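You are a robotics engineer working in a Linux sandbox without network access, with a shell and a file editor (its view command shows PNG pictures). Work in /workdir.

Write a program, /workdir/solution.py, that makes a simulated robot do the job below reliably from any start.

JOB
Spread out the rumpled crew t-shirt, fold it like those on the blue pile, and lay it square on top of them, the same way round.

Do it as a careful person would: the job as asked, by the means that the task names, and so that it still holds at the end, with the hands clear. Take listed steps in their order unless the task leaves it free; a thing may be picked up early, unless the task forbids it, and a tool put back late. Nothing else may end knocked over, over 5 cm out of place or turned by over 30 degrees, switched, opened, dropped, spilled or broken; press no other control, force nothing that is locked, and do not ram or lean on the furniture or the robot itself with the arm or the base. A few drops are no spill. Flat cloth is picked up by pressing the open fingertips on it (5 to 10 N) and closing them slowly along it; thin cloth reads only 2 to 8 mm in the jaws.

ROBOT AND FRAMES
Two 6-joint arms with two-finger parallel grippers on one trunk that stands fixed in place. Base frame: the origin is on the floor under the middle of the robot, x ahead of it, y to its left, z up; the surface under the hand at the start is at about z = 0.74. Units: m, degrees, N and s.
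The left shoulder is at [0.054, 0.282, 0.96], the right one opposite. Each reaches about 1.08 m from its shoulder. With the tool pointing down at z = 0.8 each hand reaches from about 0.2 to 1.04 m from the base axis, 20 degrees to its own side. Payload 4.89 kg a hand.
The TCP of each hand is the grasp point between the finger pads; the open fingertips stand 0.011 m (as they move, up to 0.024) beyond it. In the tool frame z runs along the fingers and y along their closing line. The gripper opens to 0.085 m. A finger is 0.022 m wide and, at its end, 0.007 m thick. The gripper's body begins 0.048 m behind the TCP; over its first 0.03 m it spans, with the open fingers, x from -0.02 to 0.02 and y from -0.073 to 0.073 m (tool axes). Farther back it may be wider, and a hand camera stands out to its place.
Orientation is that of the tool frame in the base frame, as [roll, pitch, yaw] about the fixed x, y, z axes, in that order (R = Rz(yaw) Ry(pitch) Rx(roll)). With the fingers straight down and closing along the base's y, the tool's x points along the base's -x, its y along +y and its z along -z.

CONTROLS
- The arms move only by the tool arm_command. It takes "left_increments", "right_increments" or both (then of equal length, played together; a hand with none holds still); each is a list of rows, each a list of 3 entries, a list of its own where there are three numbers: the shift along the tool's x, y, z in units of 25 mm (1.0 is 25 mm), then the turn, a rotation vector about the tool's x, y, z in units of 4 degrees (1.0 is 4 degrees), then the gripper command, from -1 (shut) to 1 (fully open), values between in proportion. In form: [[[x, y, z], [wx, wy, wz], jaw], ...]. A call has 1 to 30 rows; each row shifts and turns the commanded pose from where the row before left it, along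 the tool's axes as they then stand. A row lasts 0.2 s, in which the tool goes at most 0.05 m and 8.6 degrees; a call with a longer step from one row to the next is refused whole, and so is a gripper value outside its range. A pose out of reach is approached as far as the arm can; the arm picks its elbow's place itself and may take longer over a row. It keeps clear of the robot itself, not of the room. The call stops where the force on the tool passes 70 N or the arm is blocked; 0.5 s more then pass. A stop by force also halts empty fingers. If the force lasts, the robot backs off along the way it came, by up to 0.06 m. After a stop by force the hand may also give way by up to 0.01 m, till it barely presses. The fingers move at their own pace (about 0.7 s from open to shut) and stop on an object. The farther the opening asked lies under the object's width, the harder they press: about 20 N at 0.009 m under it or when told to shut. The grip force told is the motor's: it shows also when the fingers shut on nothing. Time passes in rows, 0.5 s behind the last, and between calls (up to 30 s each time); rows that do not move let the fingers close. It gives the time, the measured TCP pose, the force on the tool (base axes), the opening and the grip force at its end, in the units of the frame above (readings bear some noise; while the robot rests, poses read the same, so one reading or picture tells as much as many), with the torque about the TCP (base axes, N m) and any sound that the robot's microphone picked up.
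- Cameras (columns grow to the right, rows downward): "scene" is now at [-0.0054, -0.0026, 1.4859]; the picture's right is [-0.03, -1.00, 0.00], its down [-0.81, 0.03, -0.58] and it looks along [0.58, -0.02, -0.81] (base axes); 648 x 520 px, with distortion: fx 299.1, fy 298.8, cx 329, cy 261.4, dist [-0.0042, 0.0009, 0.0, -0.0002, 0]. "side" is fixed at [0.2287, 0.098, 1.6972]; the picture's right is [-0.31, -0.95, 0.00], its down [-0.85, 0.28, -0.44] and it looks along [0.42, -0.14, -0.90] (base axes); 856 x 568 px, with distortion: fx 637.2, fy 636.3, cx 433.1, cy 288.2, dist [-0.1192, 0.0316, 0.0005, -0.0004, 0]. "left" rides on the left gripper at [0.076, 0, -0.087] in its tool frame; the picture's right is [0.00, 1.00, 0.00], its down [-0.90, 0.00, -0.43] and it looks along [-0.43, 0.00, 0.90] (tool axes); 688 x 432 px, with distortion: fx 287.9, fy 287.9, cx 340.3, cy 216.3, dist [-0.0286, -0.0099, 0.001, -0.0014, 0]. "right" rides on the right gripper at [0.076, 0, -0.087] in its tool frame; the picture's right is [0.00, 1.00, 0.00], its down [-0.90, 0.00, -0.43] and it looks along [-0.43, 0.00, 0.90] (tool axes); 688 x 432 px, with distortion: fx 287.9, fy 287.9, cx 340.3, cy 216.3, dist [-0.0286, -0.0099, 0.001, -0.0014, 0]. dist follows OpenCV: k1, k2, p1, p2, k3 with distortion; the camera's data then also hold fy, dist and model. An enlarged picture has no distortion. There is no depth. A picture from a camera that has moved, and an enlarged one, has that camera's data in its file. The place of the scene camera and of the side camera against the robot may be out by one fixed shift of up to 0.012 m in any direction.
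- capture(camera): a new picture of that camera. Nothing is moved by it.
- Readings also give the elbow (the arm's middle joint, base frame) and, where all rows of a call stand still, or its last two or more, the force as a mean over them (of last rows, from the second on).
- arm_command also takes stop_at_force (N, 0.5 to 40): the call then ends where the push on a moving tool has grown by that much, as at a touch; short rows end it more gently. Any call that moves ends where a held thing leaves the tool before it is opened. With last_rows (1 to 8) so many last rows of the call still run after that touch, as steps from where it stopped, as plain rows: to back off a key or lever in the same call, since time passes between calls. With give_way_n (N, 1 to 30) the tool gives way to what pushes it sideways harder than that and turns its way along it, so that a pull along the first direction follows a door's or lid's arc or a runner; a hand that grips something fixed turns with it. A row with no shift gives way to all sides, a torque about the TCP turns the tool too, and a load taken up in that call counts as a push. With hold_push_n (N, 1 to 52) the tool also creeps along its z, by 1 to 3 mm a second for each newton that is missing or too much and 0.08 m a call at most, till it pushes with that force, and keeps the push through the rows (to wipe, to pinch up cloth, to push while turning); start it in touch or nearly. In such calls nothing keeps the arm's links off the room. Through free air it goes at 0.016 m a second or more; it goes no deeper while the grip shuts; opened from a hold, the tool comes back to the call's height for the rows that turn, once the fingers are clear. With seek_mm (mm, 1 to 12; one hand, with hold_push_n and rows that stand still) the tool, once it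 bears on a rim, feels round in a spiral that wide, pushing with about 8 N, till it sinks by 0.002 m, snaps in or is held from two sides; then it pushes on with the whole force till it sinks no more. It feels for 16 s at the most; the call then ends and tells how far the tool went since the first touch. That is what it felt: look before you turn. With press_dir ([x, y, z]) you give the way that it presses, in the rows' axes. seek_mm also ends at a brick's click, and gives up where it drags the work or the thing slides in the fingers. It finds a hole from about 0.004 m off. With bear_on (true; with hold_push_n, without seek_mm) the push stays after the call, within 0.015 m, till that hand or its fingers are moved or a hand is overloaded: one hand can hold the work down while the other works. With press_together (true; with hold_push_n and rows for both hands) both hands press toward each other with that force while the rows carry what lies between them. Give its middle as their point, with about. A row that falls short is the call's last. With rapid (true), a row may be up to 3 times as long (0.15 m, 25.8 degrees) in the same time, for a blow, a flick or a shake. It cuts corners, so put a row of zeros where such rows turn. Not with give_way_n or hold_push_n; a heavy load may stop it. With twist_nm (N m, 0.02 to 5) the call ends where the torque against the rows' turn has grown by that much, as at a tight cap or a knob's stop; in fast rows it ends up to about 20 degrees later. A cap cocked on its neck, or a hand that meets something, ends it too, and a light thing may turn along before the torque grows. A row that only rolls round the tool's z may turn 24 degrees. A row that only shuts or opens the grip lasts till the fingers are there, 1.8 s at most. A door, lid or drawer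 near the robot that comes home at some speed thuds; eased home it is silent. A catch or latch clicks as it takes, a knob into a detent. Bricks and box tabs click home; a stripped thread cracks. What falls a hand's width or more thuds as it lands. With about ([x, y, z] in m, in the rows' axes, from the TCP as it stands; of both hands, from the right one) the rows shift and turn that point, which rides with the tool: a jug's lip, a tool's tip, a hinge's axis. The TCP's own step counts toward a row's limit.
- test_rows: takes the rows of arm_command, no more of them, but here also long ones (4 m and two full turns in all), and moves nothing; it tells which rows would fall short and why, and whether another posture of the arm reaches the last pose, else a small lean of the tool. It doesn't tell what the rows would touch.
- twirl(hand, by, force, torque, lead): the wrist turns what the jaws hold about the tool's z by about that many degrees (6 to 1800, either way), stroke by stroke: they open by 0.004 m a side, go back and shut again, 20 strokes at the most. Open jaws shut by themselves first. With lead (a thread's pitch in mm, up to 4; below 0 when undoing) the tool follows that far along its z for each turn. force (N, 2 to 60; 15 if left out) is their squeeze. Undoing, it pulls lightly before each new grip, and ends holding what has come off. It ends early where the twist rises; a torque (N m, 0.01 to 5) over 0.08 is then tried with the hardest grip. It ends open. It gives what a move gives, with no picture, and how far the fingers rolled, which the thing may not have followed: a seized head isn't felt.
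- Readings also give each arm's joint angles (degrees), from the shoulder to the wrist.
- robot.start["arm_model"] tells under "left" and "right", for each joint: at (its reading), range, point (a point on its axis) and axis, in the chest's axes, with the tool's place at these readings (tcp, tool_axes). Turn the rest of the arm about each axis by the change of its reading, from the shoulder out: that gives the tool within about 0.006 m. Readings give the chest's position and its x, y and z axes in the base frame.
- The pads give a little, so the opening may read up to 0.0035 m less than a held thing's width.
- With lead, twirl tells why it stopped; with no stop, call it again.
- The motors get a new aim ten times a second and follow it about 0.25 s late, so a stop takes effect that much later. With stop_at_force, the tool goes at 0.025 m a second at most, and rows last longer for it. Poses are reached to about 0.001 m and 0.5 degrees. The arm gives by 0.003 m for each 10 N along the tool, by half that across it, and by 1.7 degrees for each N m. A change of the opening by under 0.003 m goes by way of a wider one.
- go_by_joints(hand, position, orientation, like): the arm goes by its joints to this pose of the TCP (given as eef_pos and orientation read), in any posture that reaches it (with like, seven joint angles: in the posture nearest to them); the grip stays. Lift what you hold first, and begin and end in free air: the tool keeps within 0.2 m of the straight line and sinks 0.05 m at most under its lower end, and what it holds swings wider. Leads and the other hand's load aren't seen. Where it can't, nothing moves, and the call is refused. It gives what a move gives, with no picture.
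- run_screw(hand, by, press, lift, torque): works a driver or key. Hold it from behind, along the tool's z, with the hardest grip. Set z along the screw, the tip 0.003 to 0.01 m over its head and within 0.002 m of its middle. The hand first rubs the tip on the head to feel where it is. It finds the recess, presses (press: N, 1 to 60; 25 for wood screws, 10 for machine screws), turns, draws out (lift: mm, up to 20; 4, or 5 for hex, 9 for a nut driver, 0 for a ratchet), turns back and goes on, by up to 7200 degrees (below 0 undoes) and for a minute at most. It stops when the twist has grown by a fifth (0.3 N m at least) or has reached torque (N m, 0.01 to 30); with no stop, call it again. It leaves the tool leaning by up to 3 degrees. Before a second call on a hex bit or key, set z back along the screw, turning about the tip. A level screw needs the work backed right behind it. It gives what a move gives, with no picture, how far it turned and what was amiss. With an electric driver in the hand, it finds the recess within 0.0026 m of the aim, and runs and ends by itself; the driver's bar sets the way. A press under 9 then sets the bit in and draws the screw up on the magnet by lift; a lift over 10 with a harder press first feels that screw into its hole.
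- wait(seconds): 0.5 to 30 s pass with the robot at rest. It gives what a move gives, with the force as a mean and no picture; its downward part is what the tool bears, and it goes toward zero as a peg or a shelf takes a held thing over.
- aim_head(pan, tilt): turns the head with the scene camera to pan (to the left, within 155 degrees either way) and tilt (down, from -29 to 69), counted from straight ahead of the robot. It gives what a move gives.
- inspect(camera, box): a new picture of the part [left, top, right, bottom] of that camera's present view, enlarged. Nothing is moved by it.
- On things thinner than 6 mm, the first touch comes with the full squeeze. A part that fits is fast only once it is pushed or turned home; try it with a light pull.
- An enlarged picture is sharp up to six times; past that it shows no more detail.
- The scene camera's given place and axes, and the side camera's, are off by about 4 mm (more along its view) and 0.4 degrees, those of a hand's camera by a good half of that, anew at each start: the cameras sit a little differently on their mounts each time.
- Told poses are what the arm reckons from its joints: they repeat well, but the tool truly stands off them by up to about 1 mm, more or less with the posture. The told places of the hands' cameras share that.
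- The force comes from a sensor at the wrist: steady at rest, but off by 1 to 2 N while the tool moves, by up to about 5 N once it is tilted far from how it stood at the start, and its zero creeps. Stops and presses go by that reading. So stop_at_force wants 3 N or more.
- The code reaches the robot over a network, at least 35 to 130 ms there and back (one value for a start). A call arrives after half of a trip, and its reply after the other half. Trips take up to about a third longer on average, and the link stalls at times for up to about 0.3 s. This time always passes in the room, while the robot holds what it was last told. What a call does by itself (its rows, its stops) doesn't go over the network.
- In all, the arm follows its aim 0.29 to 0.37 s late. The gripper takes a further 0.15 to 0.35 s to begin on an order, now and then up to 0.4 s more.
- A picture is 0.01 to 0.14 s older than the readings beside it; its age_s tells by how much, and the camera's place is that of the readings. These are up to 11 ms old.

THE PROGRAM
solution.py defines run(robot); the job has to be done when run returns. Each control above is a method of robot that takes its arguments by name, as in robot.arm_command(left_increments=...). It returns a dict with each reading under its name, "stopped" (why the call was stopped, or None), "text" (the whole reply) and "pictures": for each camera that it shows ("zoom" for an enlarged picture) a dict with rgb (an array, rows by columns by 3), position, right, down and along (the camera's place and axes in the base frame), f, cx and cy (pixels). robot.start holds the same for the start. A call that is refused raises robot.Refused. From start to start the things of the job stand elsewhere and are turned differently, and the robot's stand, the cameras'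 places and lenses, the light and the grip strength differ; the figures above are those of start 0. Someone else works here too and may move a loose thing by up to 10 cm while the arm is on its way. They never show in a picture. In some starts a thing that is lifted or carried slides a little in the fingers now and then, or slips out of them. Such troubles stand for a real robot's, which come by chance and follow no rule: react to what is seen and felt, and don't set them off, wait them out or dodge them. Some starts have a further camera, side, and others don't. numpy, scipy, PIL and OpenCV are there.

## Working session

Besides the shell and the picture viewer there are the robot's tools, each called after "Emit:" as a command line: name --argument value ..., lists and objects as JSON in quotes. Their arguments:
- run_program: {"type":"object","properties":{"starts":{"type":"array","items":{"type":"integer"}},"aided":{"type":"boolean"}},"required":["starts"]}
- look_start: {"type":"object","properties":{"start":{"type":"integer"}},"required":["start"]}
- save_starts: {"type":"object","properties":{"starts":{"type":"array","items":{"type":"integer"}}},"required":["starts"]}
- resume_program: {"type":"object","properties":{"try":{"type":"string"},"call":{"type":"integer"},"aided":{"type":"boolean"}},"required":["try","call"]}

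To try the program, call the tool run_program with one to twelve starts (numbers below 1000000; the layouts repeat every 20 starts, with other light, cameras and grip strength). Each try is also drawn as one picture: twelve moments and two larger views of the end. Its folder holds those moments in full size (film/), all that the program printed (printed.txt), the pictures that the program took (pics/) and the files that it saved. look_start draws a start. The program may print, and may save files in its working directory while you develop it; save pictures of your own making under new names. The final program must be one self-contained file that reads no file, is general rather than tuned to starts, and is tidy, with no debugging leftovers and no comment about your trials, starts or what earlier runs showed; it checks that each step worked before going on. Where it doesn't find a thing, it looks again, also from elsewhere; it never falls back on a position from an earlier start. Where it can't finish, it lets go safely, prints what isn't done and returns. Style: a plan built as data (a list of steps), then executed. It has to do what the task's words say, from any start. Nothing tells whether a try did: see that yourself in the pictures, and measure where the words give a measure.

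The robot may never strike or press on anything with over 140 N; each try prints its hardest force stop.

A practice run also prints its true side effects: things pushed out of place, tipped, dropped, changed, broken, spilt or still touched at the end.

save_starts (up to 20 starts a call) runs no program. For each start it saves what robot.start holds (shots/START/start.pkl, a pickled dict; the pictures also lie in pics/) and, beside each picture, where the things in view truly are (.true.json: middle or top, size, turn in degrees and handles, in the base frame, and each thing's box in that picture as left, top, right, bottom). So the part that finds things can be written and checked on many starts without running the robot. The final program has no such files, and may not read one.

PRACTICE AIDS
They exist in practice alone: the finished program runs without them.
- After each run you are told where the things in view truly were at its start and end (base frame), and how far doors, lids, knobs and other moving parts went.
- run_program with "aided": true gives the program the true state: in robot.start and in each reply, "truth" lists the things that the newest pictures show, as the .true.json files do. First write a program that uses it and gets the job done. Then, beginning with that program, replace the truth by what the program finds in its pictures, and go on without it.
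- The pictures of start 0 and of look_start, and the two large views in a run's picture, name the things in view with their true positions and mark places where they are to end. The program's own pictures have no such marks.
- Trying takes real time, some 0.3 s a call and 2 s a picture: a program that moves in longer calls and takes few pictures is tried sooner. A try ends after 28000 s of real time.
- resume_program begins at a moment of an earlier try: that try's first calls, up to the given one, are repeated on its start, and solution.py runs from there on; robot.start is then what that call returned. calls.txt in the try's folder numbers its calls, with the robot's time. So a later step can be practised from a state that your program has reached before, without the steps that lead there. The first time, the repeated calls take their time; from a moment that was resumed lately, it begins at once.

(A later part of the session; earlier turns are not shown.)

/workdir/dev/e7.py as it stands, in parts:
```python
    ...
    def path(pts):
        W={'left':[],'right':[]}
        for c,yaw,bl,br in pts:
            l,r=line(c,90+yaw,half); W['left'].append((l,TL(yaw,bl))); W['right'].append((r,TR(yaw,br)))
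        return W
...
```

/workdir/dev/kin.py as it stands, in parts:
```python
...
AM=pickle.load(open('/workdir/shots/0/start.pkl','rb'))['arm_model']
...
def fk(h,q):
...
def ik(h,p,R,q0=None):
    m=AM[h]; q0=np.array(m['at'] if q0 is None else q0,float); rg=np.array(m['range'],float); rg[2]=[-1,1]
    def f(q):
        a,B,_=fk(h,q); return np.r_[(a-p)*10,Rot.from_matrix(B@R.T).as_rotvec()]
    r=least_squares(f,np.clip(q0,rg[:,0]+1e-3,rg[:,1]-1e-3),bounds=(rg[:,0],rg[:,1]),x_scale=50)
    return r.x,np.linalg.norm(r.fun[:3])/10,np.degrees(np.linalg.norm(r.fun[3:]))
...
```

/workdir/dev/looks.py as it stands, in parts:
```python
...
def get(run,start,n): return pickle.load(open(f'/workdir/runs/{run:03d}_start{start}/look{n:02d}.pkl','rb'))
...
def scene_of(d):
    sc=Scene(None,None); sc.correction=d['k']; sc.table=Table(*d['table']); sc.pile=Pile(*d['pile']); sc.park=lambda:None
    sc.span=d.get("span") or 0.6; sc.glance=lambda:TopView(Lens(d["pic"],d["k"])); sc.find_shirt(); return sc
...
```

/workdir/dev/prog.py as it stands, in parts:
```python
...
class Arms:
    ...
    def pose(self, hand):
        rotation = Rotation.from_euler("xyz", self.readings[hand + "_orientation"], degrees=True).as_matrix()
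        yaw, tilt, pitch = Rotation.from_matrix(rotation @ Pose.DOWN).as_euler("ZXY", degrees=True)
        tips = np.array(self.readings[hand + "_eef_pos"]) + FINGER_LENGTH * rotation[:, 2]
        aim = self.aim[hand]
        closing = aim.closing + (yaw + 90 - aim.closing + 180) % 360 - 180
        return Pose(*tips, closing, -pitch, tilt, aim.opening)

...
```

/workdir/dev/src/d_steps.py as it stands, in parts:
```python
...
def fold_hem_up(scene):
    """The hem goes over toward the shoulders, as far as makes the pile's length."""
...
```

View /workdir/v/a.png

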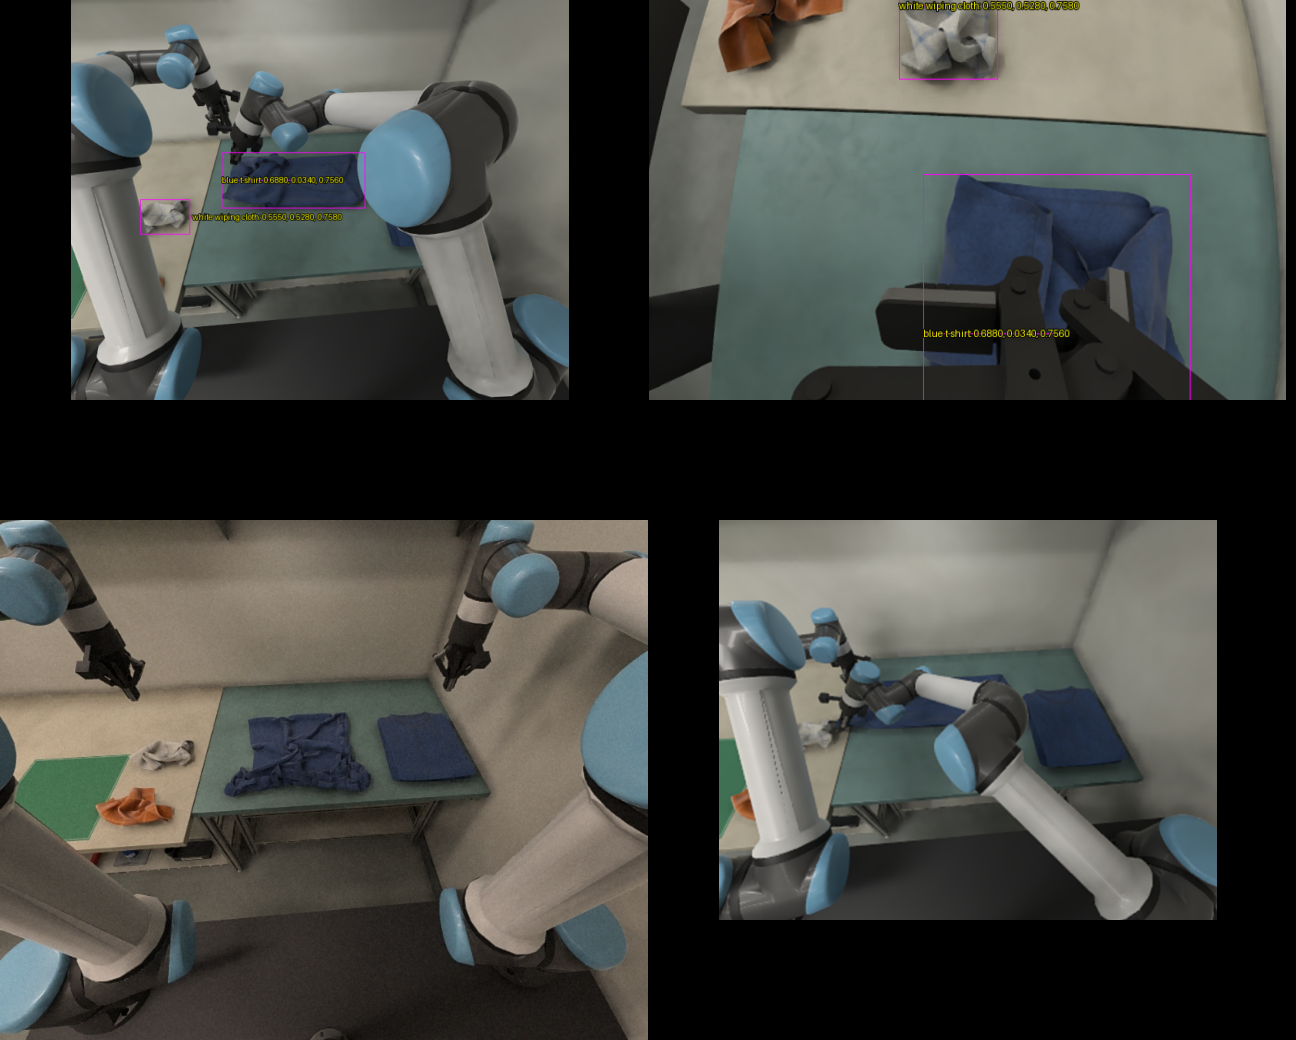

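```bash
cd /workdir/dev; cat kin.py | head -80; grep -n "stopped\|70 N" ../runs/019_start30/calls.txt | cut -c1-300; tail -8 ../runs/019_start30/calls.txt | cut -c1-200
```

```text
import numpy as np, pickle
from scipy.spatial.transform import Rotation as Rot
from scipy.optimize import least_squares
AM=pickle.load(open('/workdir/shots/0/start.pkl','rb'))['arm_model']
C=np.array([0,0,0.96])
def fk(h,q):
    m=AM[h]; R=np.eye(3); t=np.zeros(3); pts=[]
    for i in range(7):
        p=np.array(m['point'][i]); a=np.array(m['axis'][i])
        pts.append(R@p+t+C)
        if i==2: continue
        Q=Rot.from_rotvec(a/np.linalg.norm(a)*np.radians(q[i]-m['at'][i])).as_matrix()
        t=R@(p-Q@p)+t; R=R@Q
    return R@np.array(m['tcp'])+t+C, R@np.array(m['tool_axes']).T, np.array(pts)
def ik(h,p,R,q0=None):
    m=AM[h]; q0=np.array(m['at'] if q0 is None else q0,float); rg=np.array(m['range'],float); rg[2]=[-1,1]
    def f(q):
        a,B,_=fk(h,q); return np.r_[(a-p)*10,Rot.from_matrix(B@R.T).as_rotvec()]
    r=least_squares(f,np.clip(q0,rg[:,0]+1e-3,rg[:,1]-1e-3),bounds=(rg[:,0],rg[:,1]),x_scale=50)
    return r.x,np.linalg.norm(r.fun[:3])/10,np.degrees(np.linalg.norm(r.fun[3:]))
if __name__=='__main__':
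    from lib import *
    for h,p,R in [('right',[0.36,-0.52,0.82],down()),('right',[0.66,-0.54,0.82],down()),('right',[0.5,-0.52,1.15],down()),('right',[0.36,-0.54,1.15],down()),('right',[0.36,-0.54,1.15],rx(-25)@down()),('right',[0.66,-0.54,.82],rx(-25)@down()),('left',[0.66,-0.29,0.82],down()),('left',[0.72,-0.32,1.15],rx(-30)@down())]:
        q,e,a=ik(h,np.array(p),R); print(h,p,q,round(e,4),round(a,1)); print(fk(h,q)[2][[1,3,4,5,6]].round(3).tolist())
66 119.0 s arm_command
67 120.7 s arm_command
68 122.6 s arm_command
69 122.7 s inspect
70 127.0 s arm_command
71 129.8 s arm_command
72 131.3 s arm_command
73 132.4 s arm_command
```

```bash
cd /workdir/dev; cat > clear.py <<'E'
import sys; sys.path.insert(0,'/workdir/dev')
from looks import *
import kin
def segs(h,pose,q0=None):
    q,e,a=kin.ik(h,pose.tcp,pose.rotation,q0); tcp,R,P=kin.fk(h,q); z=R[:,2]
    m=kin.AM[h]
    W=tcp-0.242*z   # wrist 2 / tool axis crossing
    S={'fore':(P[3],P[4],0.05),'w1':(P[4],P[5],0.055),'w2':(P[5],W,0.055),'w3':(W-0.05*z,W+0.1*z,0.045),'grip':(W+0.1*z,tcp-0.08*z,0.04),
       'bar':(tcp-0.065*z-0.055*R[:,1],tcp-0.065*z+0.055*R[:,1],0.02),'cam':(tcp-0.1*z+0.03*R[:,0],tcp-0.095*z+0.076*R[:,0],0.022),'tip':(tcp-0.05*z,tcp+0.012*z,0.014)}
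    return S,q,e
def dist(a,b):
    t=np.linspace(0,1,15)[:,None]; A=a[0]+t*(a[1]-a[0]); B=b[0]+t*(b[1]-b[0])
    return np.linalg.norm(A[:,None]-B[None],axis=-1).min()-a[2]-b[2]
def clearance(l,r,ql=None,qr=None):
    L,ql,el=segs('left',l,ql); R,qr,er=segs('right',r,qr)
    return min((dist(L[a],R[b]),a,b) for a in L for b in R),ql,qr
if __name__=='__main__':
    print(np.array(kin.AM['left']['point']),np.array(kin.AM['left']['axis']),kin.AM['left']['tcp'])
    for run,s,n in ((19,30,11),(19,20,11)):
        sc=scene_of(get(run,s,n))
        acts=next(fold_hem_up(sc)); w=[a for a in acts if isinstance(a,Move)][2].ways
        ql=qr=None
        for l,r in zip(w['left'],w['right']):
            c,ql,qr=clearance(l,r,ql,qr); print(s,np.round(l[:5],2),np.round(r[:5],2),round(c[0],3),c[1:],qr.round(0))
E
python clear.py; python - <<'E'
import cv2
a=cv2.imread('/workdir/runs/019_start30/film/11_132s.png'); print(a.shape)
cv2.imwrite('/workdir/v/a.png',cv2.resize(a[10:190,170:370],None,fx=4,fy=4,interpolation=cv2.INTER_CUBIC))
E
```

```text
[[0.06  0.42  0.   ]
 [0.054 0.282 0.   ]
 [0.054 0.282 0.   ]
 [0.233 0.406 0.388]
 [0.613 0.39  0.29 ]
 [0.607 0.263 0.29 ]
 [0.707 0.258 0.19 ]] [[ 0.     0.    -1.   ]
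 [ 0.042  0.999  0.   ]
 [ 0.     0.     0.   ]
 [ 0.042  0.999  0.   ]
 [-0.042 -0.999  0.   ]
 [ 0.999 -0.042  0.   ]
 [-0.     0.     1.   ]] [0.7071, 0.2584, 0.0478]
30 [  0.81   0.38   0.79 178.41  -1.25] [  0.6    0.39   0.79  -1.59 -35.  ] 0.077 ('w1', 'w2') [ 42.  66.  -1.  48. 140.  65. 139.]
30 [  0.81   0.35   0.84 178.41  -2.92] [  0.6    0.36   0.84  -1.59 -35.  ] 0.078 ('bar', 'bar') [ 40.  58.  -1.  56. 140.  65. 137.]
30 [  0.81   0.3    0.89 178.41  -4.96] [  0.59   0.31   0.89  -1.59 -35.  ] 0.079 ('bar', 'bar') [ 38.  50.  -1.  65. 139.  64. 135.]
30 [  0.81   0.25   0.92 178.41  -7.29] [  0.59   0.26   0.92  -1.59 -35.  ] 0.08 ('bar', 'bar') [ 35.  43.   1.  73. 138.  62. 132.]
30 [  0.8    0.2    0.94 178.41  -9.84] [  0.59   0.2    0.94  -1.59 -35.  ] 0.081 ('bar', 'bar') [ 31.  36.   1.  80. 137.  61. 128.]
30 [  0.8    0.14   0.95 178.41 -12.5 ] [  0.59   0.15   0.95  -1.59 -35.  ] 0.083 ('bar', 'bar') [ 27.  31.   1.  87. 137.  60. 123.]
30 [  0.8    0.08   0.95 178.41 -15.16] [  0.59   0.09   0.95  -1.59 -35.  ] 0.085 ('bar', 'bar') [ 22.  27.   1.  94. 137.  58. 118.]
30 [  0.8    0.03   0.93 178.41 -17.71] [  0.59   0.03   0.93  -1.59 -35.  ] 0.087 ('bar', 'bar') [ 17.  24.  -1. 101. 137.  57. 112.]
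30 [  0.8   -0.02   0.9  178.41 -20.04] [  0.59  -0.02   0.9   -1.59 -35.  ] 0.088 ('bar', 'bar') [ 12.  23.  -1. 107. 139.  56. 107.]
30 [  0.79  -0.06   0.86 178.41 -22.08] [  0.59  -0.06   0.86  -1.59 -35.  ] 0.09 ('bar', 'bar') [  8.  24.   1. 111. 142.  56. 101.]
30 [  0.79  -0.1    0.81 178.41 -23.75] [  0.59  -0.1    0.81  -1.59 -35.  ] 0.092 ('bar', 'bar') [  4.  28.   1. 115. 146.  55.  97.]
30 [  0.79  -0.13   0.76 178.41 -25.  ] [  0.59  -0.13   0.76  -1.59 -35.  ] 0.093 ('bar', 'bar') [  1.  33.  -1. 117. 152.  55.  93.]
20 [  0.8    0.38   0.79 179.22  -1.25] [  0.59   0.39   0.79  -0.78 -35.  ] 0.074 ('bar', 'bar') [ 42.  65.   1.  50. 141.  65. 138.]
20 [  0.8    0.34   0.84 179.22  -2.92] [  0.59   0.35   0.84  -0.78 -35.  ] 0.074 ('bar', 'bar') [ 40.  57.   1.  58. 140.  64. 136.]
20 [  0.8    0.3    0.89 179.22  -4.96] [  0.59   0.31   0.89  -0.78 -35.  ] 0.075 ('bar', 'bar') [ 37.  50.  -1.  66. 139.  63. 134.]
20 [  0.8    0.25   0.92 179.22  -7.29] [  0.59   0.25   0.92  -0.78 -35.  ] 0.076 ('bar', 'bar') [ 34.  42.   1.  74. 138.  62. 131.]
20 [  0.8    0.19   0.94 179.22  -9.84] [  0.59   0.2    0.94  -0.78 -35.  ] 0.077 ('bar', 'bar') [ 30.  36.   1.  81. 137.  61. 126.]
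20 [  0.8    0.14   0.95 179.22 -12.5 ] [  0.59   0.14   0.95  -0.78 -35.  ] 0.079 ('bar', 'bar') [ 26.  30.   1.  88. 136.  59. 122.]
20 [  0.79   0.08   0.95 179.22 -15.16] [  0.59   0.08   0.95  -0.78 -35.  ] 0.081 ('bar', 'bar') [ 21.  26.  -1.  95. 136.  58. 116.]
20 [  0.79   0.02   0.93 179.22 -17.71] [  0.59   0.02   0.93  -0.78 -35.  ] 0.083 ('bar', 'bar') [ 16.  23.   1. 101. 136.  57. 110.]
20 [  0.79  -0.03   0.9  179.22 -20.04] [  0.59  -0.03   0.9   -0.78 -35.  ] 0.085 ('bar', 'bar') [ 11.  22.  -1. 107. 137.  56. 104.]
20 [  0.79  -0.07   0.86 179.22 -22.08] [  0.59  -0.07   0.86  -0.78 -35.  ] 0.087 ('bar', 'bar') [  6.  24.  -1. 111. 140.  55.  99.]
20 [  0.79  -0.11   0.81 179.22 -23.75] [  0.59  -0.11   0.81  -0.78 -35.  ] 0.088 ('bar', 'bar') [  3.  27.   1. 115. 145.  55.  94.]
20 [  0.79  -0.14   0.76 179.22 -25.  ] [  0.59  -0.14   0.76  -0.78 -35.  ] 0.089 ('bar', 'bar') [ -0.  32.   1. 117. 150.  55.  90.]
(400, 640, 3)
```

View /workdir/v/a.png

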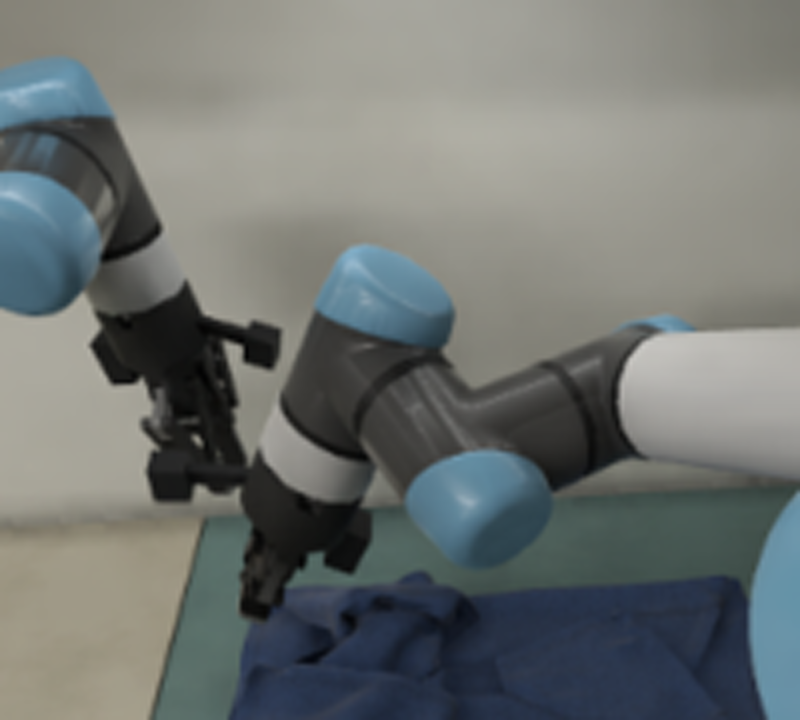

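```bash
cd /workdir/dev; ls; ls src; wc -l src/*; cat build.sh; cat src/a_head.py src/b_arms.py
```

```text
build.sh
cat.py
clear.py
e1.py
e10.py
e11.py
e2.py
e3.py
e4.py
e5.py
e6.py
e7.py
e8.py
e9.py
geo.py
kin.py
last.sh
lib.py
looks.py
mk.sh
mkvar.py
mont.py
prog.py
reach.py
src
src_017
tv.py
a_head.py
b_arms.py
c_scene.py
centres.py
d_steps.py
v1.py
var.py
z_debug.py
  271 src/a_head.py
  168 src/b_arms.py
  111 src/c_scene.py
    6 src/centres.py
  416 src/d_steps.py
    5 src/v1.py
    4 src/var.py
   52 src/z_debug.py
 1033 total
#!/bin/bash
cd /workdir/dev/src
cat a_head.py b_arms.py c_scene.py d_steps.py > /workdir/dev/prog.py
cat /workdir/dev/prog.py "$@" > /workdir/solution.py
python -m pyflakes /workdir/dev/prog.py 2>/dev/null; python -c "import ast;ast.parse(open('/workdir/solution.py').read())"
"""Spread a rumpled t-shirt, fold it like those on the pile and lay it on top of them.

The shirt is shaken out by its hem and laid flat, both sides are folded onto its back, the hem is
folded up to the shoulders, and the packet is turned over onto the pile. Each step measures the
outline of the cloth in a top view made from the head camera, and checks its own result there.
Lengths are in metres and angles in degrees; a heading counts from the base's x axis to the left.
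"""
from collections import namedtuple

import cv2
import numpy as np
from scipy.optimize import least_squares
from scipy.spatial.transform import Rotation

HANDS = ("left", "right")
TABLE_Z = 0.74
TABLE_THICKNESS = 0.03
FULL_OPENING = 0.085
FINGER_LENGTH = 0.023        # from the TCP to the tips of nearly shut fingers
FINGER_HALF_WIDTH = 0.011
CELL = 0.002                 # of the top view


class Trouble(Exception):
    """A step cannot go on as planned."""


# ---------------------------------------------------------------- geometry

def unit(heading):
    return np.array([np.cos(np.radians(heading)), np.sin(np.radians(heading))])


def heading_of(vector):
    return float(np.degrees(np.arctan2(vector[1], vector[0])))


class Line(namedtuple("Line", "point normal")):
    """A straight edge in the table plane, with its normal pointing out of the shape."""

    @property
    def heading(self):
        return heading_of(self.normal)

    def offset(self, points):
        return (np.asarray(points) - self.point) @ self.normal

    def moved(self, outward):
        return Line(self.point + outward * self.normal, self.normal)

    def foot(self, point):
        return point - self.offset(point) * self.normal

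    def meet(self, other):
        normals = np.array([self.normal, other.normal])
        return np.linalg.solve(normals, [self.point @ self.normal, other.point @ other.normal])


def extreme(points, heading):
    return points[np.argmax(points @ unit(heading))]


def rim(points, heading, part=(0.0, 1.0)):
    """The outermost points toward a heading, over a part of the shape's breadth (from its right)."""
    along = points @ unit(heading + 90)
    low, high = along.min() + np.ptp(along) * np.array(part)
    points, along = points[(along >= low) & (along <= high)], along[(along >= low) & (along <= high)]
    bins = np.floor(along / (2 * CELL)).astype(int)
    order = np.lexsort((-(points @ unit(heading)), bins))
    return points[order[np.unique(bins[order], return_index=True)[1]]]


def edge(points, heading, part=(0.1, 0.9)):
    """The line that best fits that rim; bumps and notches count little."""
    outer = rim(points, heading, part)
    along, out = outer @ unit(heading + 90), outer @ unit(heading)
    middle = along.mean()
    fit = least_squares(lambda q: q[0] + q[1] * (along - middle) - out, [np.median(out), 0.0],
                        loss="soft_l1", f_scale=CELL).x
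    point = fit[0] * unit(heading) + middle * unit(heading + 90)
    return Line(point, unit(heading - np.degrees(np.arctan(fit[1]))))


# ---------------------------------------------------------------- seeing

class Lens:
    """The camera of a picture, set right by a shift and a small turn (six numbers)."""

    def __init__(self, picture, correction=(0.0,) * 6):
        self.picture = picture
        self.place = np.array(picture["position"]) + correction[:3]
        axes = np.array([picture[name] for name in ("right", "down", "along")]).T
        self.axes = Rotation.from_rotvec(correction[3:]).as_matrix() @ axes

    def pixel(self, points):
        seen = (np.asarray(points) - self.place) @ self.axes
        flat = seen[..., :2] / np.maximum(seen[..., 2:], 1e-3)
        picture = self.picture
        return flat * [picture["f"], picture.get("fy", picture["f"])] + [picture["cx"], picture["cy"]]

    def sample(self, points):
        u, v = np.moveaxis(self.pixel(points).astype(np.float32), -1, 0)
        return cv2.remap(np.ascontiguousarray(self.picture["rgb"]), u, v, cv2.INTER_LINEAR)


def find_pads(picture, position, rotation):
    """Where the grey pads of a shut hand are, and the pixel at which they show; None if they do not."""
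    grain = 0.0005
    across, along = np.meshgrid(np.arange(-0.05, 0.05, grain), np.arange(-0.06, 0.06, grain))
    face = position + np.stack([np.full_like(across, FINGER_HALF_WIDTH), across, along], -1) @ rotation.T
    lens = Lens(picture)
    brightness = np.log(lens.sample(face).mean(2, dtype=np.float32) + 8)
    y, z = np.meshgrid(np.arange(-24, 25) * grain, np.arange(-42, 27) * grain)
    pattern = ((abs(y) < 0.0057) & (abs(y) > 0.0008) & (z > -0.0125)).astype(np.float32)
    _, score, _, (column, row) = cv2.minMaxLoc(cv2.matchTemplate(brightness, pattern, cv2.TM_CCOEFF_NORMED))
    if score < 0.65:
        return None
    return position + FINGER_HALF_WIDTH * rotation[:, 0], lens.pixel(face[row + 42, column + 24])


def fit_correction(sightings):
    """The correction of the head camera that puts the pads where they were seen."""
    spread = np.array([0.008] * 3 + [np.radians(0.4)] * 3)

    def misfit(correction):
        errors = [(Lens(picture, correction).pixel(point) - pixel) / picture["f"] / 0.001
                  for picture, point, pixel in sightings]
        return np.r_[np.ravel(errors), correction / spread]

    return least_squares(misfit, np.zeros(6), x_scale=spread, loss="soft_l1").x


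def tint(rgb):
    """Blue against green and green against red, as logarithms: the same in light and shade."""
    red, green, blue = np.moveaxis(np.log(np.asarray(rgb, np.float32) + 6), -1, 0)
    return blue - green, green - red


def disc(radius):
    size = 2 * int(round(radius / CELL)) + 1
    return cv2.getStructuringElement(cv2.MORPH_ELLIPSE, (size, size))


def morph(mask, operation, radius):
    return cv2.morphologyEx(mask.astype(np.uint8), operation, disc(radius)) > 0


def area(mask):
    return mask.sum() * CELL ** 2


def squareness(mask):
    """The share of its bounding rectangle that a mask fills."""
    _, (a, b), _ = cv2.minAreaRect(np.argwhere(mask).astype(np.float32))
    return mask.sum() / (a * b)


def patches(mask, least_area):
    """The connected parts of a mask with their holes filled, largest first."""
    contours = cv2.findContours(mask.astype(np.uint8), cv2.RETR_EXTERNAL, cv2.CHAIN_APPROX_NONE)[0]
    large = sorted((c for c in contours if cv2.contourArea(c) * CELL ** 2 >= least_area), key=cv2.contourArea)
    return [cv2.drawContours(np.zeros(mask.shape, np.uint8), [c], 0, 1, -1) > 0 for c in reversed(large)]


class TopView:
    """A picture laid onto the table plane, split into blue cloth and bare green table."""

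    GRID = np.stack(np.meshgrid(np.arange(0.15, 1.35, CELL), np.arange(-0.8, 0.7, CELL), indexing="ij"), -1)

    def __init__(self, lens, green=None):
        """The table's own green is taken from this picture unless it is given."""
        self.eye = lens.place
        rgb = lens.sample(np.dstack([self.GRID, np.full(self.GRID.shape[:2], TABLE_Z)]))
        smooth = cv2.GaussianBlur(rgb.astype(np.float32), (0, 0), 0.8)
        blueness, greenness = tint(smooth)
        brightness = smooth.mean(2)
        if green is None:
            greenish = (greenness > 0.15) & (blueness < 0.2) & (brightness > 30)
            if area(greenish) < 0.03:
                raise Trouble("the table is not in view")
            green = [np.median(channel[greenish]) for channel in (blueness, greenness, brightness)]
        self.green = green
        blueness, greenness = blueness - green[0], greenness - green[1]
        bare = (abs(blueness) < 0.12) & (abs(greenness) < 0.11) & (brightness > 0.45 * green[2])
        self.bare = morph(bare, cv2.MORPH_OPEN, 0.002)
        self.glare = morph(smooth.max(2) > 225, cv2.MORPH_DILATE, 0.004)
        blue = (blueness > 0.19) & (blueness - greenness > 0.27)
        self.cloth = morph(morph(blue, cv2.MORPH_CLOSE, 0.002), cv2.MORPH_OPEN, 0.002)

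    def uncovered(self, mask):
        """The area of the mask in which the table shows; glare on the arms has its colour too."""
        return area(morph(mask & self.bare & ~self.glare, cv2.MORPH_OPEN, 0.004))

    def outline(self, mask):
        return self.GRID[mask & ~morph(mask, cv2.MORPH_ERODE, CELL)]

    def raised(self, points, height):
        """Where points of this view truly are if they lie that high above the table."""
        return self.eye[:2] + (points - self.eye[:2]) * (1 - height / (self.eye[2] - TABLE_Z))


Table = namedtuple("Table", "front back left right")


def find_table(view):
    """The edges of the green table; walls stand along its back and its right side."""
    parts = patches(morph(view.bare | view.cloth, cv2.MORPH_CLOSE, 0.01), 0.3)
    if not parts:
        raise Trouble("the table is not in view")
    points = view.outline(parts[0])
    bare = view.GRID[view.bare & parts[0]]
    return Table(front=edge(view.raised(points, -TABLE_THICKNESS), 180, (0.15, 0.7)).point[0],
                 back=edge(points, 0).point[0], left=edge(points, 90).point[1],
                 right=np.percentile(rim(bare, -90)[:, 1], 10))


class Pile(namedtuple("Pile", "centre heading length width height mask")):
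    """The folded shirts; the heading points to their collar, and the mask is their outline in the top view."""

    @property
    def left(self):
        return self.centre[1] + (self.width * abs(unit(self.heading)[0])
                                 + self.length * abs(unit(self.heading)[1])) / 2


def find_pile(view, height, near=None):
    """The pile is the blue patch that fills its bounding rectangle best; None if there is no such."""
    for radius in (CELL, 0.01, 0.02, 0.035):
        for part in sorted(patches(morph(view.cloth, cv2.MORPH_OPEN, radius), 0.06), key=squareness)[::-1]:
            astray = near is not None and np.linalg.norm(view.GRID[part].mean(0) - near) > 0.16
            if squareness(part) > 0.88 and area(part) < 0.135 and not astray:
                mask = morph(part, cv2.MORPH_DILATE, radius / 2 - CELL / 2) & (view.cloth | part)
                return measure_pile(view, mask, height)
    return None


def follow_pile(view, pile):
    """The pile as it lies now; it stays where it was unless bare table shows in its place."""
    if view.uncovered(pile.mask) < 0.001:
        return pile
    found = find_pile(view, pile.height, pile.centre)
    if found and abs(found.length - pile.length) < 0.015 and abs(found.width - pile.width) < 0.015:
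        return found
    span = int(0.12 / CELL)
    around = morph(pile.mask, cv2.MORPH_DILATE, 0.01) & ~pile.mask
    pattern = around.astype(np.float32) - 3 * pile.mask.astype(np.float32)
    fit = cv2.matchTemplate(np.pad(view.bare.astype(np.float32), span), pattern, cv2.TM_CCORR)
    cells = np.array(np.unravel_index(fit.argmax(), fit.shape)) - span
    return pile._replace(centre=pile.centre + cells * CELL, mask=np.roll(pile.mask, cells, (0, 1)))


def measure_pile(view, mask, height):
    """Seen from the head, the left outline is the pile's foot, the others belong to its top shirt."""
    points = view.outline(mask)
    left = edge(points, 90, (0.3, 0.85))
    left = edge(points, left.heading, (0.2, 0.85)).moved(CELL)
    upper = view.raised(points, 0.75 * height)
    right = edge(upper, left.heading + 180, (0.15, 0.8)).moved(CELL)
    heading = heading_of(left.normal - right.normal) - 90
    near = edge(upper, heading + 180, (0.15, 0.85)).moved(CELL)
    collar = extreme(view.raised(points, 0.5 * height), heading)
    foot = (near.meet(left) + near.meet(right)) / 2
    length = (collar - foot) @ unit(heading) + 3 * CELL
    centre = foot + unit(heading) * length / 2
    return Pile(centre, heading, length, -left.offset(centre) - right.offset(centre), height, mask)


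def loose_cloth(view, pile_mask, least_area):
    """The blue patches beside the pile, largest first."""
    beside = view.cloth & ~morph(pile_mask, cv2.MORPH_DILATE, 0.004)
    return patches(morph(beside, cv2.MORPH_OPEN, 0.004), least_area)


# ---------------------------------------------------------------- moving

class Pose(namedtuple("Pose", "x y z closing lean tilt opening")):
    """A hand, by the middle of its fingertips.

    The fingers close along the heading `closing`. They lean toward closing - 90, which keeps both
    tips level (the hand camera is then underneath; with a negative lean it is on top), and they
    tilt toward closing.
    """
    DOWN = np.diag([-1.0, 1.0, -1.0])

    @classmethod
    def over(cls, xy, height, closing, lean=0.0, tilt=0.0, opening=0.0):
        return cls(xy[0], xy[1], TABLE_Z + height, closing, lean, tilt, opening)

    @property
    def xy(self):
        return np.array(self[:2])

    @property
    def rotation(self):
        angles = [self.closing - 90, self.tilt, -self.lean]
        return Rotation.from_euler("ZXY", angles, degrees=True).as_matrix() @ self.DOWN

    @property
    def tcp(self):
        return np.array(self[:3]) - FINGER_LENGTH * self.rotation[:, 2]

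    def shifted(self, xy=(0.0, 0.0), up=0.0, **others):
        return self._replace(x=self.x + xy[0], y=self.y + xy[1], z=self.z + up, **others)

    def toward(self, other, share):
        return Pose(*(np.array(self) + share * (np.array(other) - np.array(self))))


def angle_between(a, b):
    return np.degrees(Rotation.from_matrix(a.rotation.T @ b.rotation).magnitude())


def divide(start, ways, stride, turn):
    """Cut the ways of both hands into equally many pieces, none longer than stride and turn."""
    pieces = {hand: [] for hand in ways}
    now = dict(start)
    for index in range(max(map(len, ways.values()))):
        goal = {hand: way[min(index, len(way) - 1)] for hand, way in ways.items()}
        count = 1
        for hand in ways:
            samples = [now[hand].toward(goal[hand], share) for share in np.linspace(0, 1, 5)]
            for a, b in zip(samples, samples[1:]):
                count = max(count, 4 * np.linalg.norm(b.tcp - a.tcp) / stride, 4 * angle_between(a, b) / turn)
        count = int(np.ceil(count))
        for hand in ways:
            pieces[hand] += [now[hand].toward(goal[hand], (k + 1) / count) for k in range(count)]
        now.update(goal)
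    return pieces


def rows(start, poses):
    """The increments that take a hand through the poses."""
    result = []
    for a, b in zip([start] + poses, poses):
        shift = a.rotation.T @ (b.tcp - a.tcp) / 0.025
        twist = Rotation.from_matrix(a.rotation.T @ b.rotation).as_rotvec(degrees=True) / 4
        result.append([shift.tolist(), twist.tolist(), float(np.clip(2 * b.opening / FULL_OPENING - 1, -1, 1))])
    return result


class Arms:
    """Both arms; a way is a list of poses for each hand that moves."""

    def __init__(self, robot):
        self.robot = robot
        self.readings = robot.start
        self.aim = {hand: Pose(0, 0, 0, 90, 0, 0, self.readings[hand + "_grip_width"]) for hand in HANDS}
        self.trail = []          # the poses that both hands have passed since they took up the cloth

    def pose(self, hand):
        rotation = Rotation.from_euler("xyz", self.readings[hand + "_orientation"], degrees=True).as_matrix()
        yaw, tilt, pitch = Rotation.from_matrix(rotation @ Pose.DOWN).as_euler("ZXY", degrees=True)
        tips = np.array(self.readings[hand + "_eef_pos"]) + FINGER_LENGTH * rotation[:, 2]
        aim = self.aim[hand]
        closing = aim.closing + (yaw + 90 - aim.closing + 180) % 360 - 180
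        return Pose(*tips, closing, -pitch, tilt, aim.opening)

    def poses(self):
        return {hand: self.pose(hand) for hand in HANDS}

    def holds(self, hand):
        return self.aim[hand].opening == 0 and self.readings[hand + "_grip_width"] > 0.001

    def can(self, stages):
        """Whether the arms can go through all these ways, one after the other."""
        start = self.poses()
        now, whole = dict(start), {hand: [] for hand in HANDS}
        for ways in stages:
            pieces = divide(now, {hand: ways.get(hand, [now[hand]]) for hand in HANDS}, 1.0, 120)
            for hand in HANDS:
                whole[hand] += pieces[hand]
                now[hand] = pieces[hand][-1]
        kept = np.unique(np.linspace(0, len(whole["left"]) - 1, 30).round().astype(int))
        try:
            reply = self.robot.test_rows(**{hand + "_increments": rows(start[hand], [whole[hand][k] for k in kept])
                                            for hand in HANDS})
        except self.robot.Refused:
            return False
        return "every row is in reach" in reply["text"]

    def play(self, pieces, **options):
        """One call of at most 30 rows; gives the reason why it ended early, if it did."""
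        start, carrying = self.poses(), any(map(self.holds, HANDS))
        increments = {hand + "_increments": rows(start[hand], poses) for hand, poses in pieces.items()}
        self.readings = self.robot.arm_command(**increments, **options)
        short = [value for name, value in self.readings.items() if "out of reach" in name]
        stopped = self.readings["stopped"] or (short and f"out of reach at {short[0]}")
        passed = [{**start, **dict(zip(pieces, poses))} for poses in zip(*pieces.values())]
        if stopped:
            gaps = [sum(np.linalg.norm(poses[hand].tcp - self.readings[hand + "_eef_pos"]) for hand in pieces)
                    for poses in passed]
            passed = passed[:np.argmin(gaps) + 1]
        self.aim = passed[-1]
        self.trail = self.trail + [start] + passed if carrying else []
        return stopped

    def move(self, ways, stride=0.045, holding=()):
        pieces = divide(self.poses(), ways, stride, 7.8)
        for first in range(0, len(next(iter(pieces.values()))), 30):
            stopped = self.play({hand: poses[first:first + 30] for hand, poses in pieces.items()})
            for hand in holding:
                if not self.holds(hand):
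                    raise Trouble(f"the cloth slipped out of the {hand} hand")
            if stopped:
                raise Trouble(f"the arms stopped: {stopped}")

    def pinch(self, hands):
        """Press the open fingertips on what lies under them, and shut them along it."""
        steep = all(abs(self.pose(hand).lean) <= 36 for hand in hands)
        for group in [hands] if steep else [[hand] for hand in hands]:
            options = {"hold_push_n": 6}
            if not steep:
                options["press_dir"] = (-self.pose(group[0]).rotation[2]).tolist()
            self.play({hand: [self.pose(hand)] * 5 for hand in group}, **options)
            self.play({hand: [self.pose(hand)._replace(opening=0.0)] * 2 for hand in group}, **options)
        for hand in hands:
            if not self.holds(hand):
                raise Trouble(f"the {hand} hand did not catch the cloth")

    def open(self, opening):
        self.play({hand: [pose._replace(opening=opening)] for hand, pose in self.poses().items()})

    def set_down(self):
        """Carry what the hands still hold back to where it was taken up, and let it go there."""
        back = {hand: [poses[hand].shifted(up=0.01, opening=self.aim[hand].opening) for poses in self.trail[::-1]]
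                for hand in HANDS}
        try:
            if self.trail and any(map(self.holds, HANDS)):
                self.move(back, 0.05)
        except Trouble as trouble:
            print("while setting the shirt down,", trouble)
        self.open(0.035)

    def feel_down(self, hand, depth):
        """Lower the hand until it touches; gives the height of its tips above the table."""
        start = self.pose(hand)
        if not self.play(divide({hand: start}, {hand: [start.shifted(up=-depth)]}, 0.02, 8), stop_at_force=4):
            raise Trouble("nothing was felt under the hand")
        return self.pose(hand).z - TABLE_Z
```

```bash
cd /workdir/dev; cat src/c_scene.py
```

```text
# ---------------------------------------------------------------- keeping track of the table

PARKED = {"left": Pose(0.62, 0.42, 1.08, 90, 0, 0, 0.0), "right": Pose(0.60, -0.36, 1.08, 90, 0, 0, 0.0)}
UNDER_SHELF = 0.98           # the highest that the fingertips go over the back of the table
HEAD_AIMS = ((-5, 52), (-15, 45), (10, 45), (-5, 62), (-5, 38))


def gateway(hand, pose):
    """The pose through which a hand comes from its parking place to this one, and goes back."""
    return PARKED[hand].toward(pose, 0.25)._replace(z=UNDER_SHELF, opening=pose.opening)


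class Scene:
    """What the head camera has last shown of the table, the pile and the shirt."""

    def __init__(self, robot, arms):
        self.robot, self.arms = robot, arms
        self.correction = np.zeros(6)
        self.head = self.view = self.table = self.pile = None
        self.mask = self.shirt = None        # the loose shirt in the top view, and its outline
        self.span = None                     # how much cloth there is between the hands

    def aim(self, pan, tilt):
        self.robot.aim_head(pan=pan, tilt=tilt)
        self.head = Lens(self.robot.capture(camera="scene")["pictures"]["scene"])

    def zoom(self, pixels):
        height, width = self.head.picture["rgb"].shape[:2]
        box = np.clip(np.round(np.r_[pixels.min(0), pixels.max(0)]), 0, [width, height] * 2)
        return self.robot.inspect(camera="scene", box=box.astype(int).tolist())["pictures"]["zoom"]

    def table_picture(self):
        table = self.table
        return self.zoom(self.head.pixel([[x, y, TABLE_Z] for x in (table.front - 0.03, table.back + 0.03)
                                          for y in (table.right - 0.02, table.left + 0.13)]))

    def glance(self):
        return TopView(Lens(self.table_picture(), self.correction), self.view.green)

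    def survey(self):
        """Find the table and the pile, calibrate the head camera, and feel how high the pile is."""
        self.arms.move({hand: [PARKED[hand]] for hand in HANDS})
        for pan, tilt in HEAD_AIMS:
            self.aim(pan, tilt)
            try:
                self.table = find_table(TopView(self.head))
                self.pile = find_pile(TopView(Lens(self.table_picture())), 0.04)
            except Trouble:
                continue
            if self.pile:
                break
        else:
            raise Trouble("the table with the pile was not found")
        self.calibrate()
        above = Pose.over(self.pile.centre + [0.0, 0.06], 0.11, 90)
        self.arms.move({"left": [gateway("left", PARKED["left"]), PARKED["left"]], "right": [above]})
        height = self.arms.feel_down("right", 0.11)
        self.park()
        self.view = TopView(Lens(self.table_picture(), self.correction))
        self.table = find_table(self.view)
        self.pile = find_pile(self.view, height) or self.pile

    def calibrate(self):
        """Show the finger pads to the head camera at the near and the far side of the table."""
        sightings = []
        for x in (0.47, 0.80):
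            poses = {}
            for hand, y in zip(HANDS, (0.25, -0.25)):
                sight = np.array([x, y, TABLE_Z + 0.14]) - self.head.place
                steepness = heading_of([np.hypot(*sight[:2]), -sight[2]])
                poses[hand] = [Pose.over((x, y), 0.12, heading_of(sight) + 90, -max(0, steepness - 35))]
            self.arms.move(poses)
            for pose in self.arms.poses().values():
                picture = self.zoom(self.head.pixel(pose[:3]) + [[-40, -32], [40, 32]])
                found = find_pads(picture, pose.tcp, pose.rotation)
                if found:
                    sightings.append((picture, *found))
        self.correction = fit_correction(sightings)

    def park(self):
        """Take the hands out of the view."""
        ways = {}
        for hand, pose in self.arms.poses().items():
            if np.linalg.norm(pose.tcp - PARKED[hand].tcp) > 0.01:
                clear = pose.toward(PARKED[hand], 0.04)._replace(z=max(pose.z, TABLE_Z + 0.12), opening=pose.opening)
                ways[hand] = [clear, gateway(hand, clear), PARKED[hand]]
        if ways:
            self.arms.move(ways)

    def find_shirt(self):
        """Find the pile and the loose shirt anew, with the head turned elsewhere if need be."""
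        self.park()
        for aim in (None, *HEAD_AIMS[::-1]):
            if aim:
                self.aim(*aim)
            self.view = self.glance()
            self.pile = follow_pile(self.view, self.pile)
            found = loose_cloth(self.view, self.pile.mask, 0.05)
            if found:
                self.mask, self.shirt = found[0], self.view.outline(found[0])
                return
        raise Trouble("the shirt is not to be seen on the table")

    def is_unchanged(self, margin):
        """Whether the shirt still covers its place, but for a margin and the cloth near the fingers."""
        untouched = morph(self.mask, cv2.MORPH_ERODE, margin)
        for pose in self.arms.poses().values():
            untouched &= np.linalg.norm(TopView.GRID - pose.xy, axis=-1) > 0.09
        return self.glance().uncovered(untouched) < 0.0012
```

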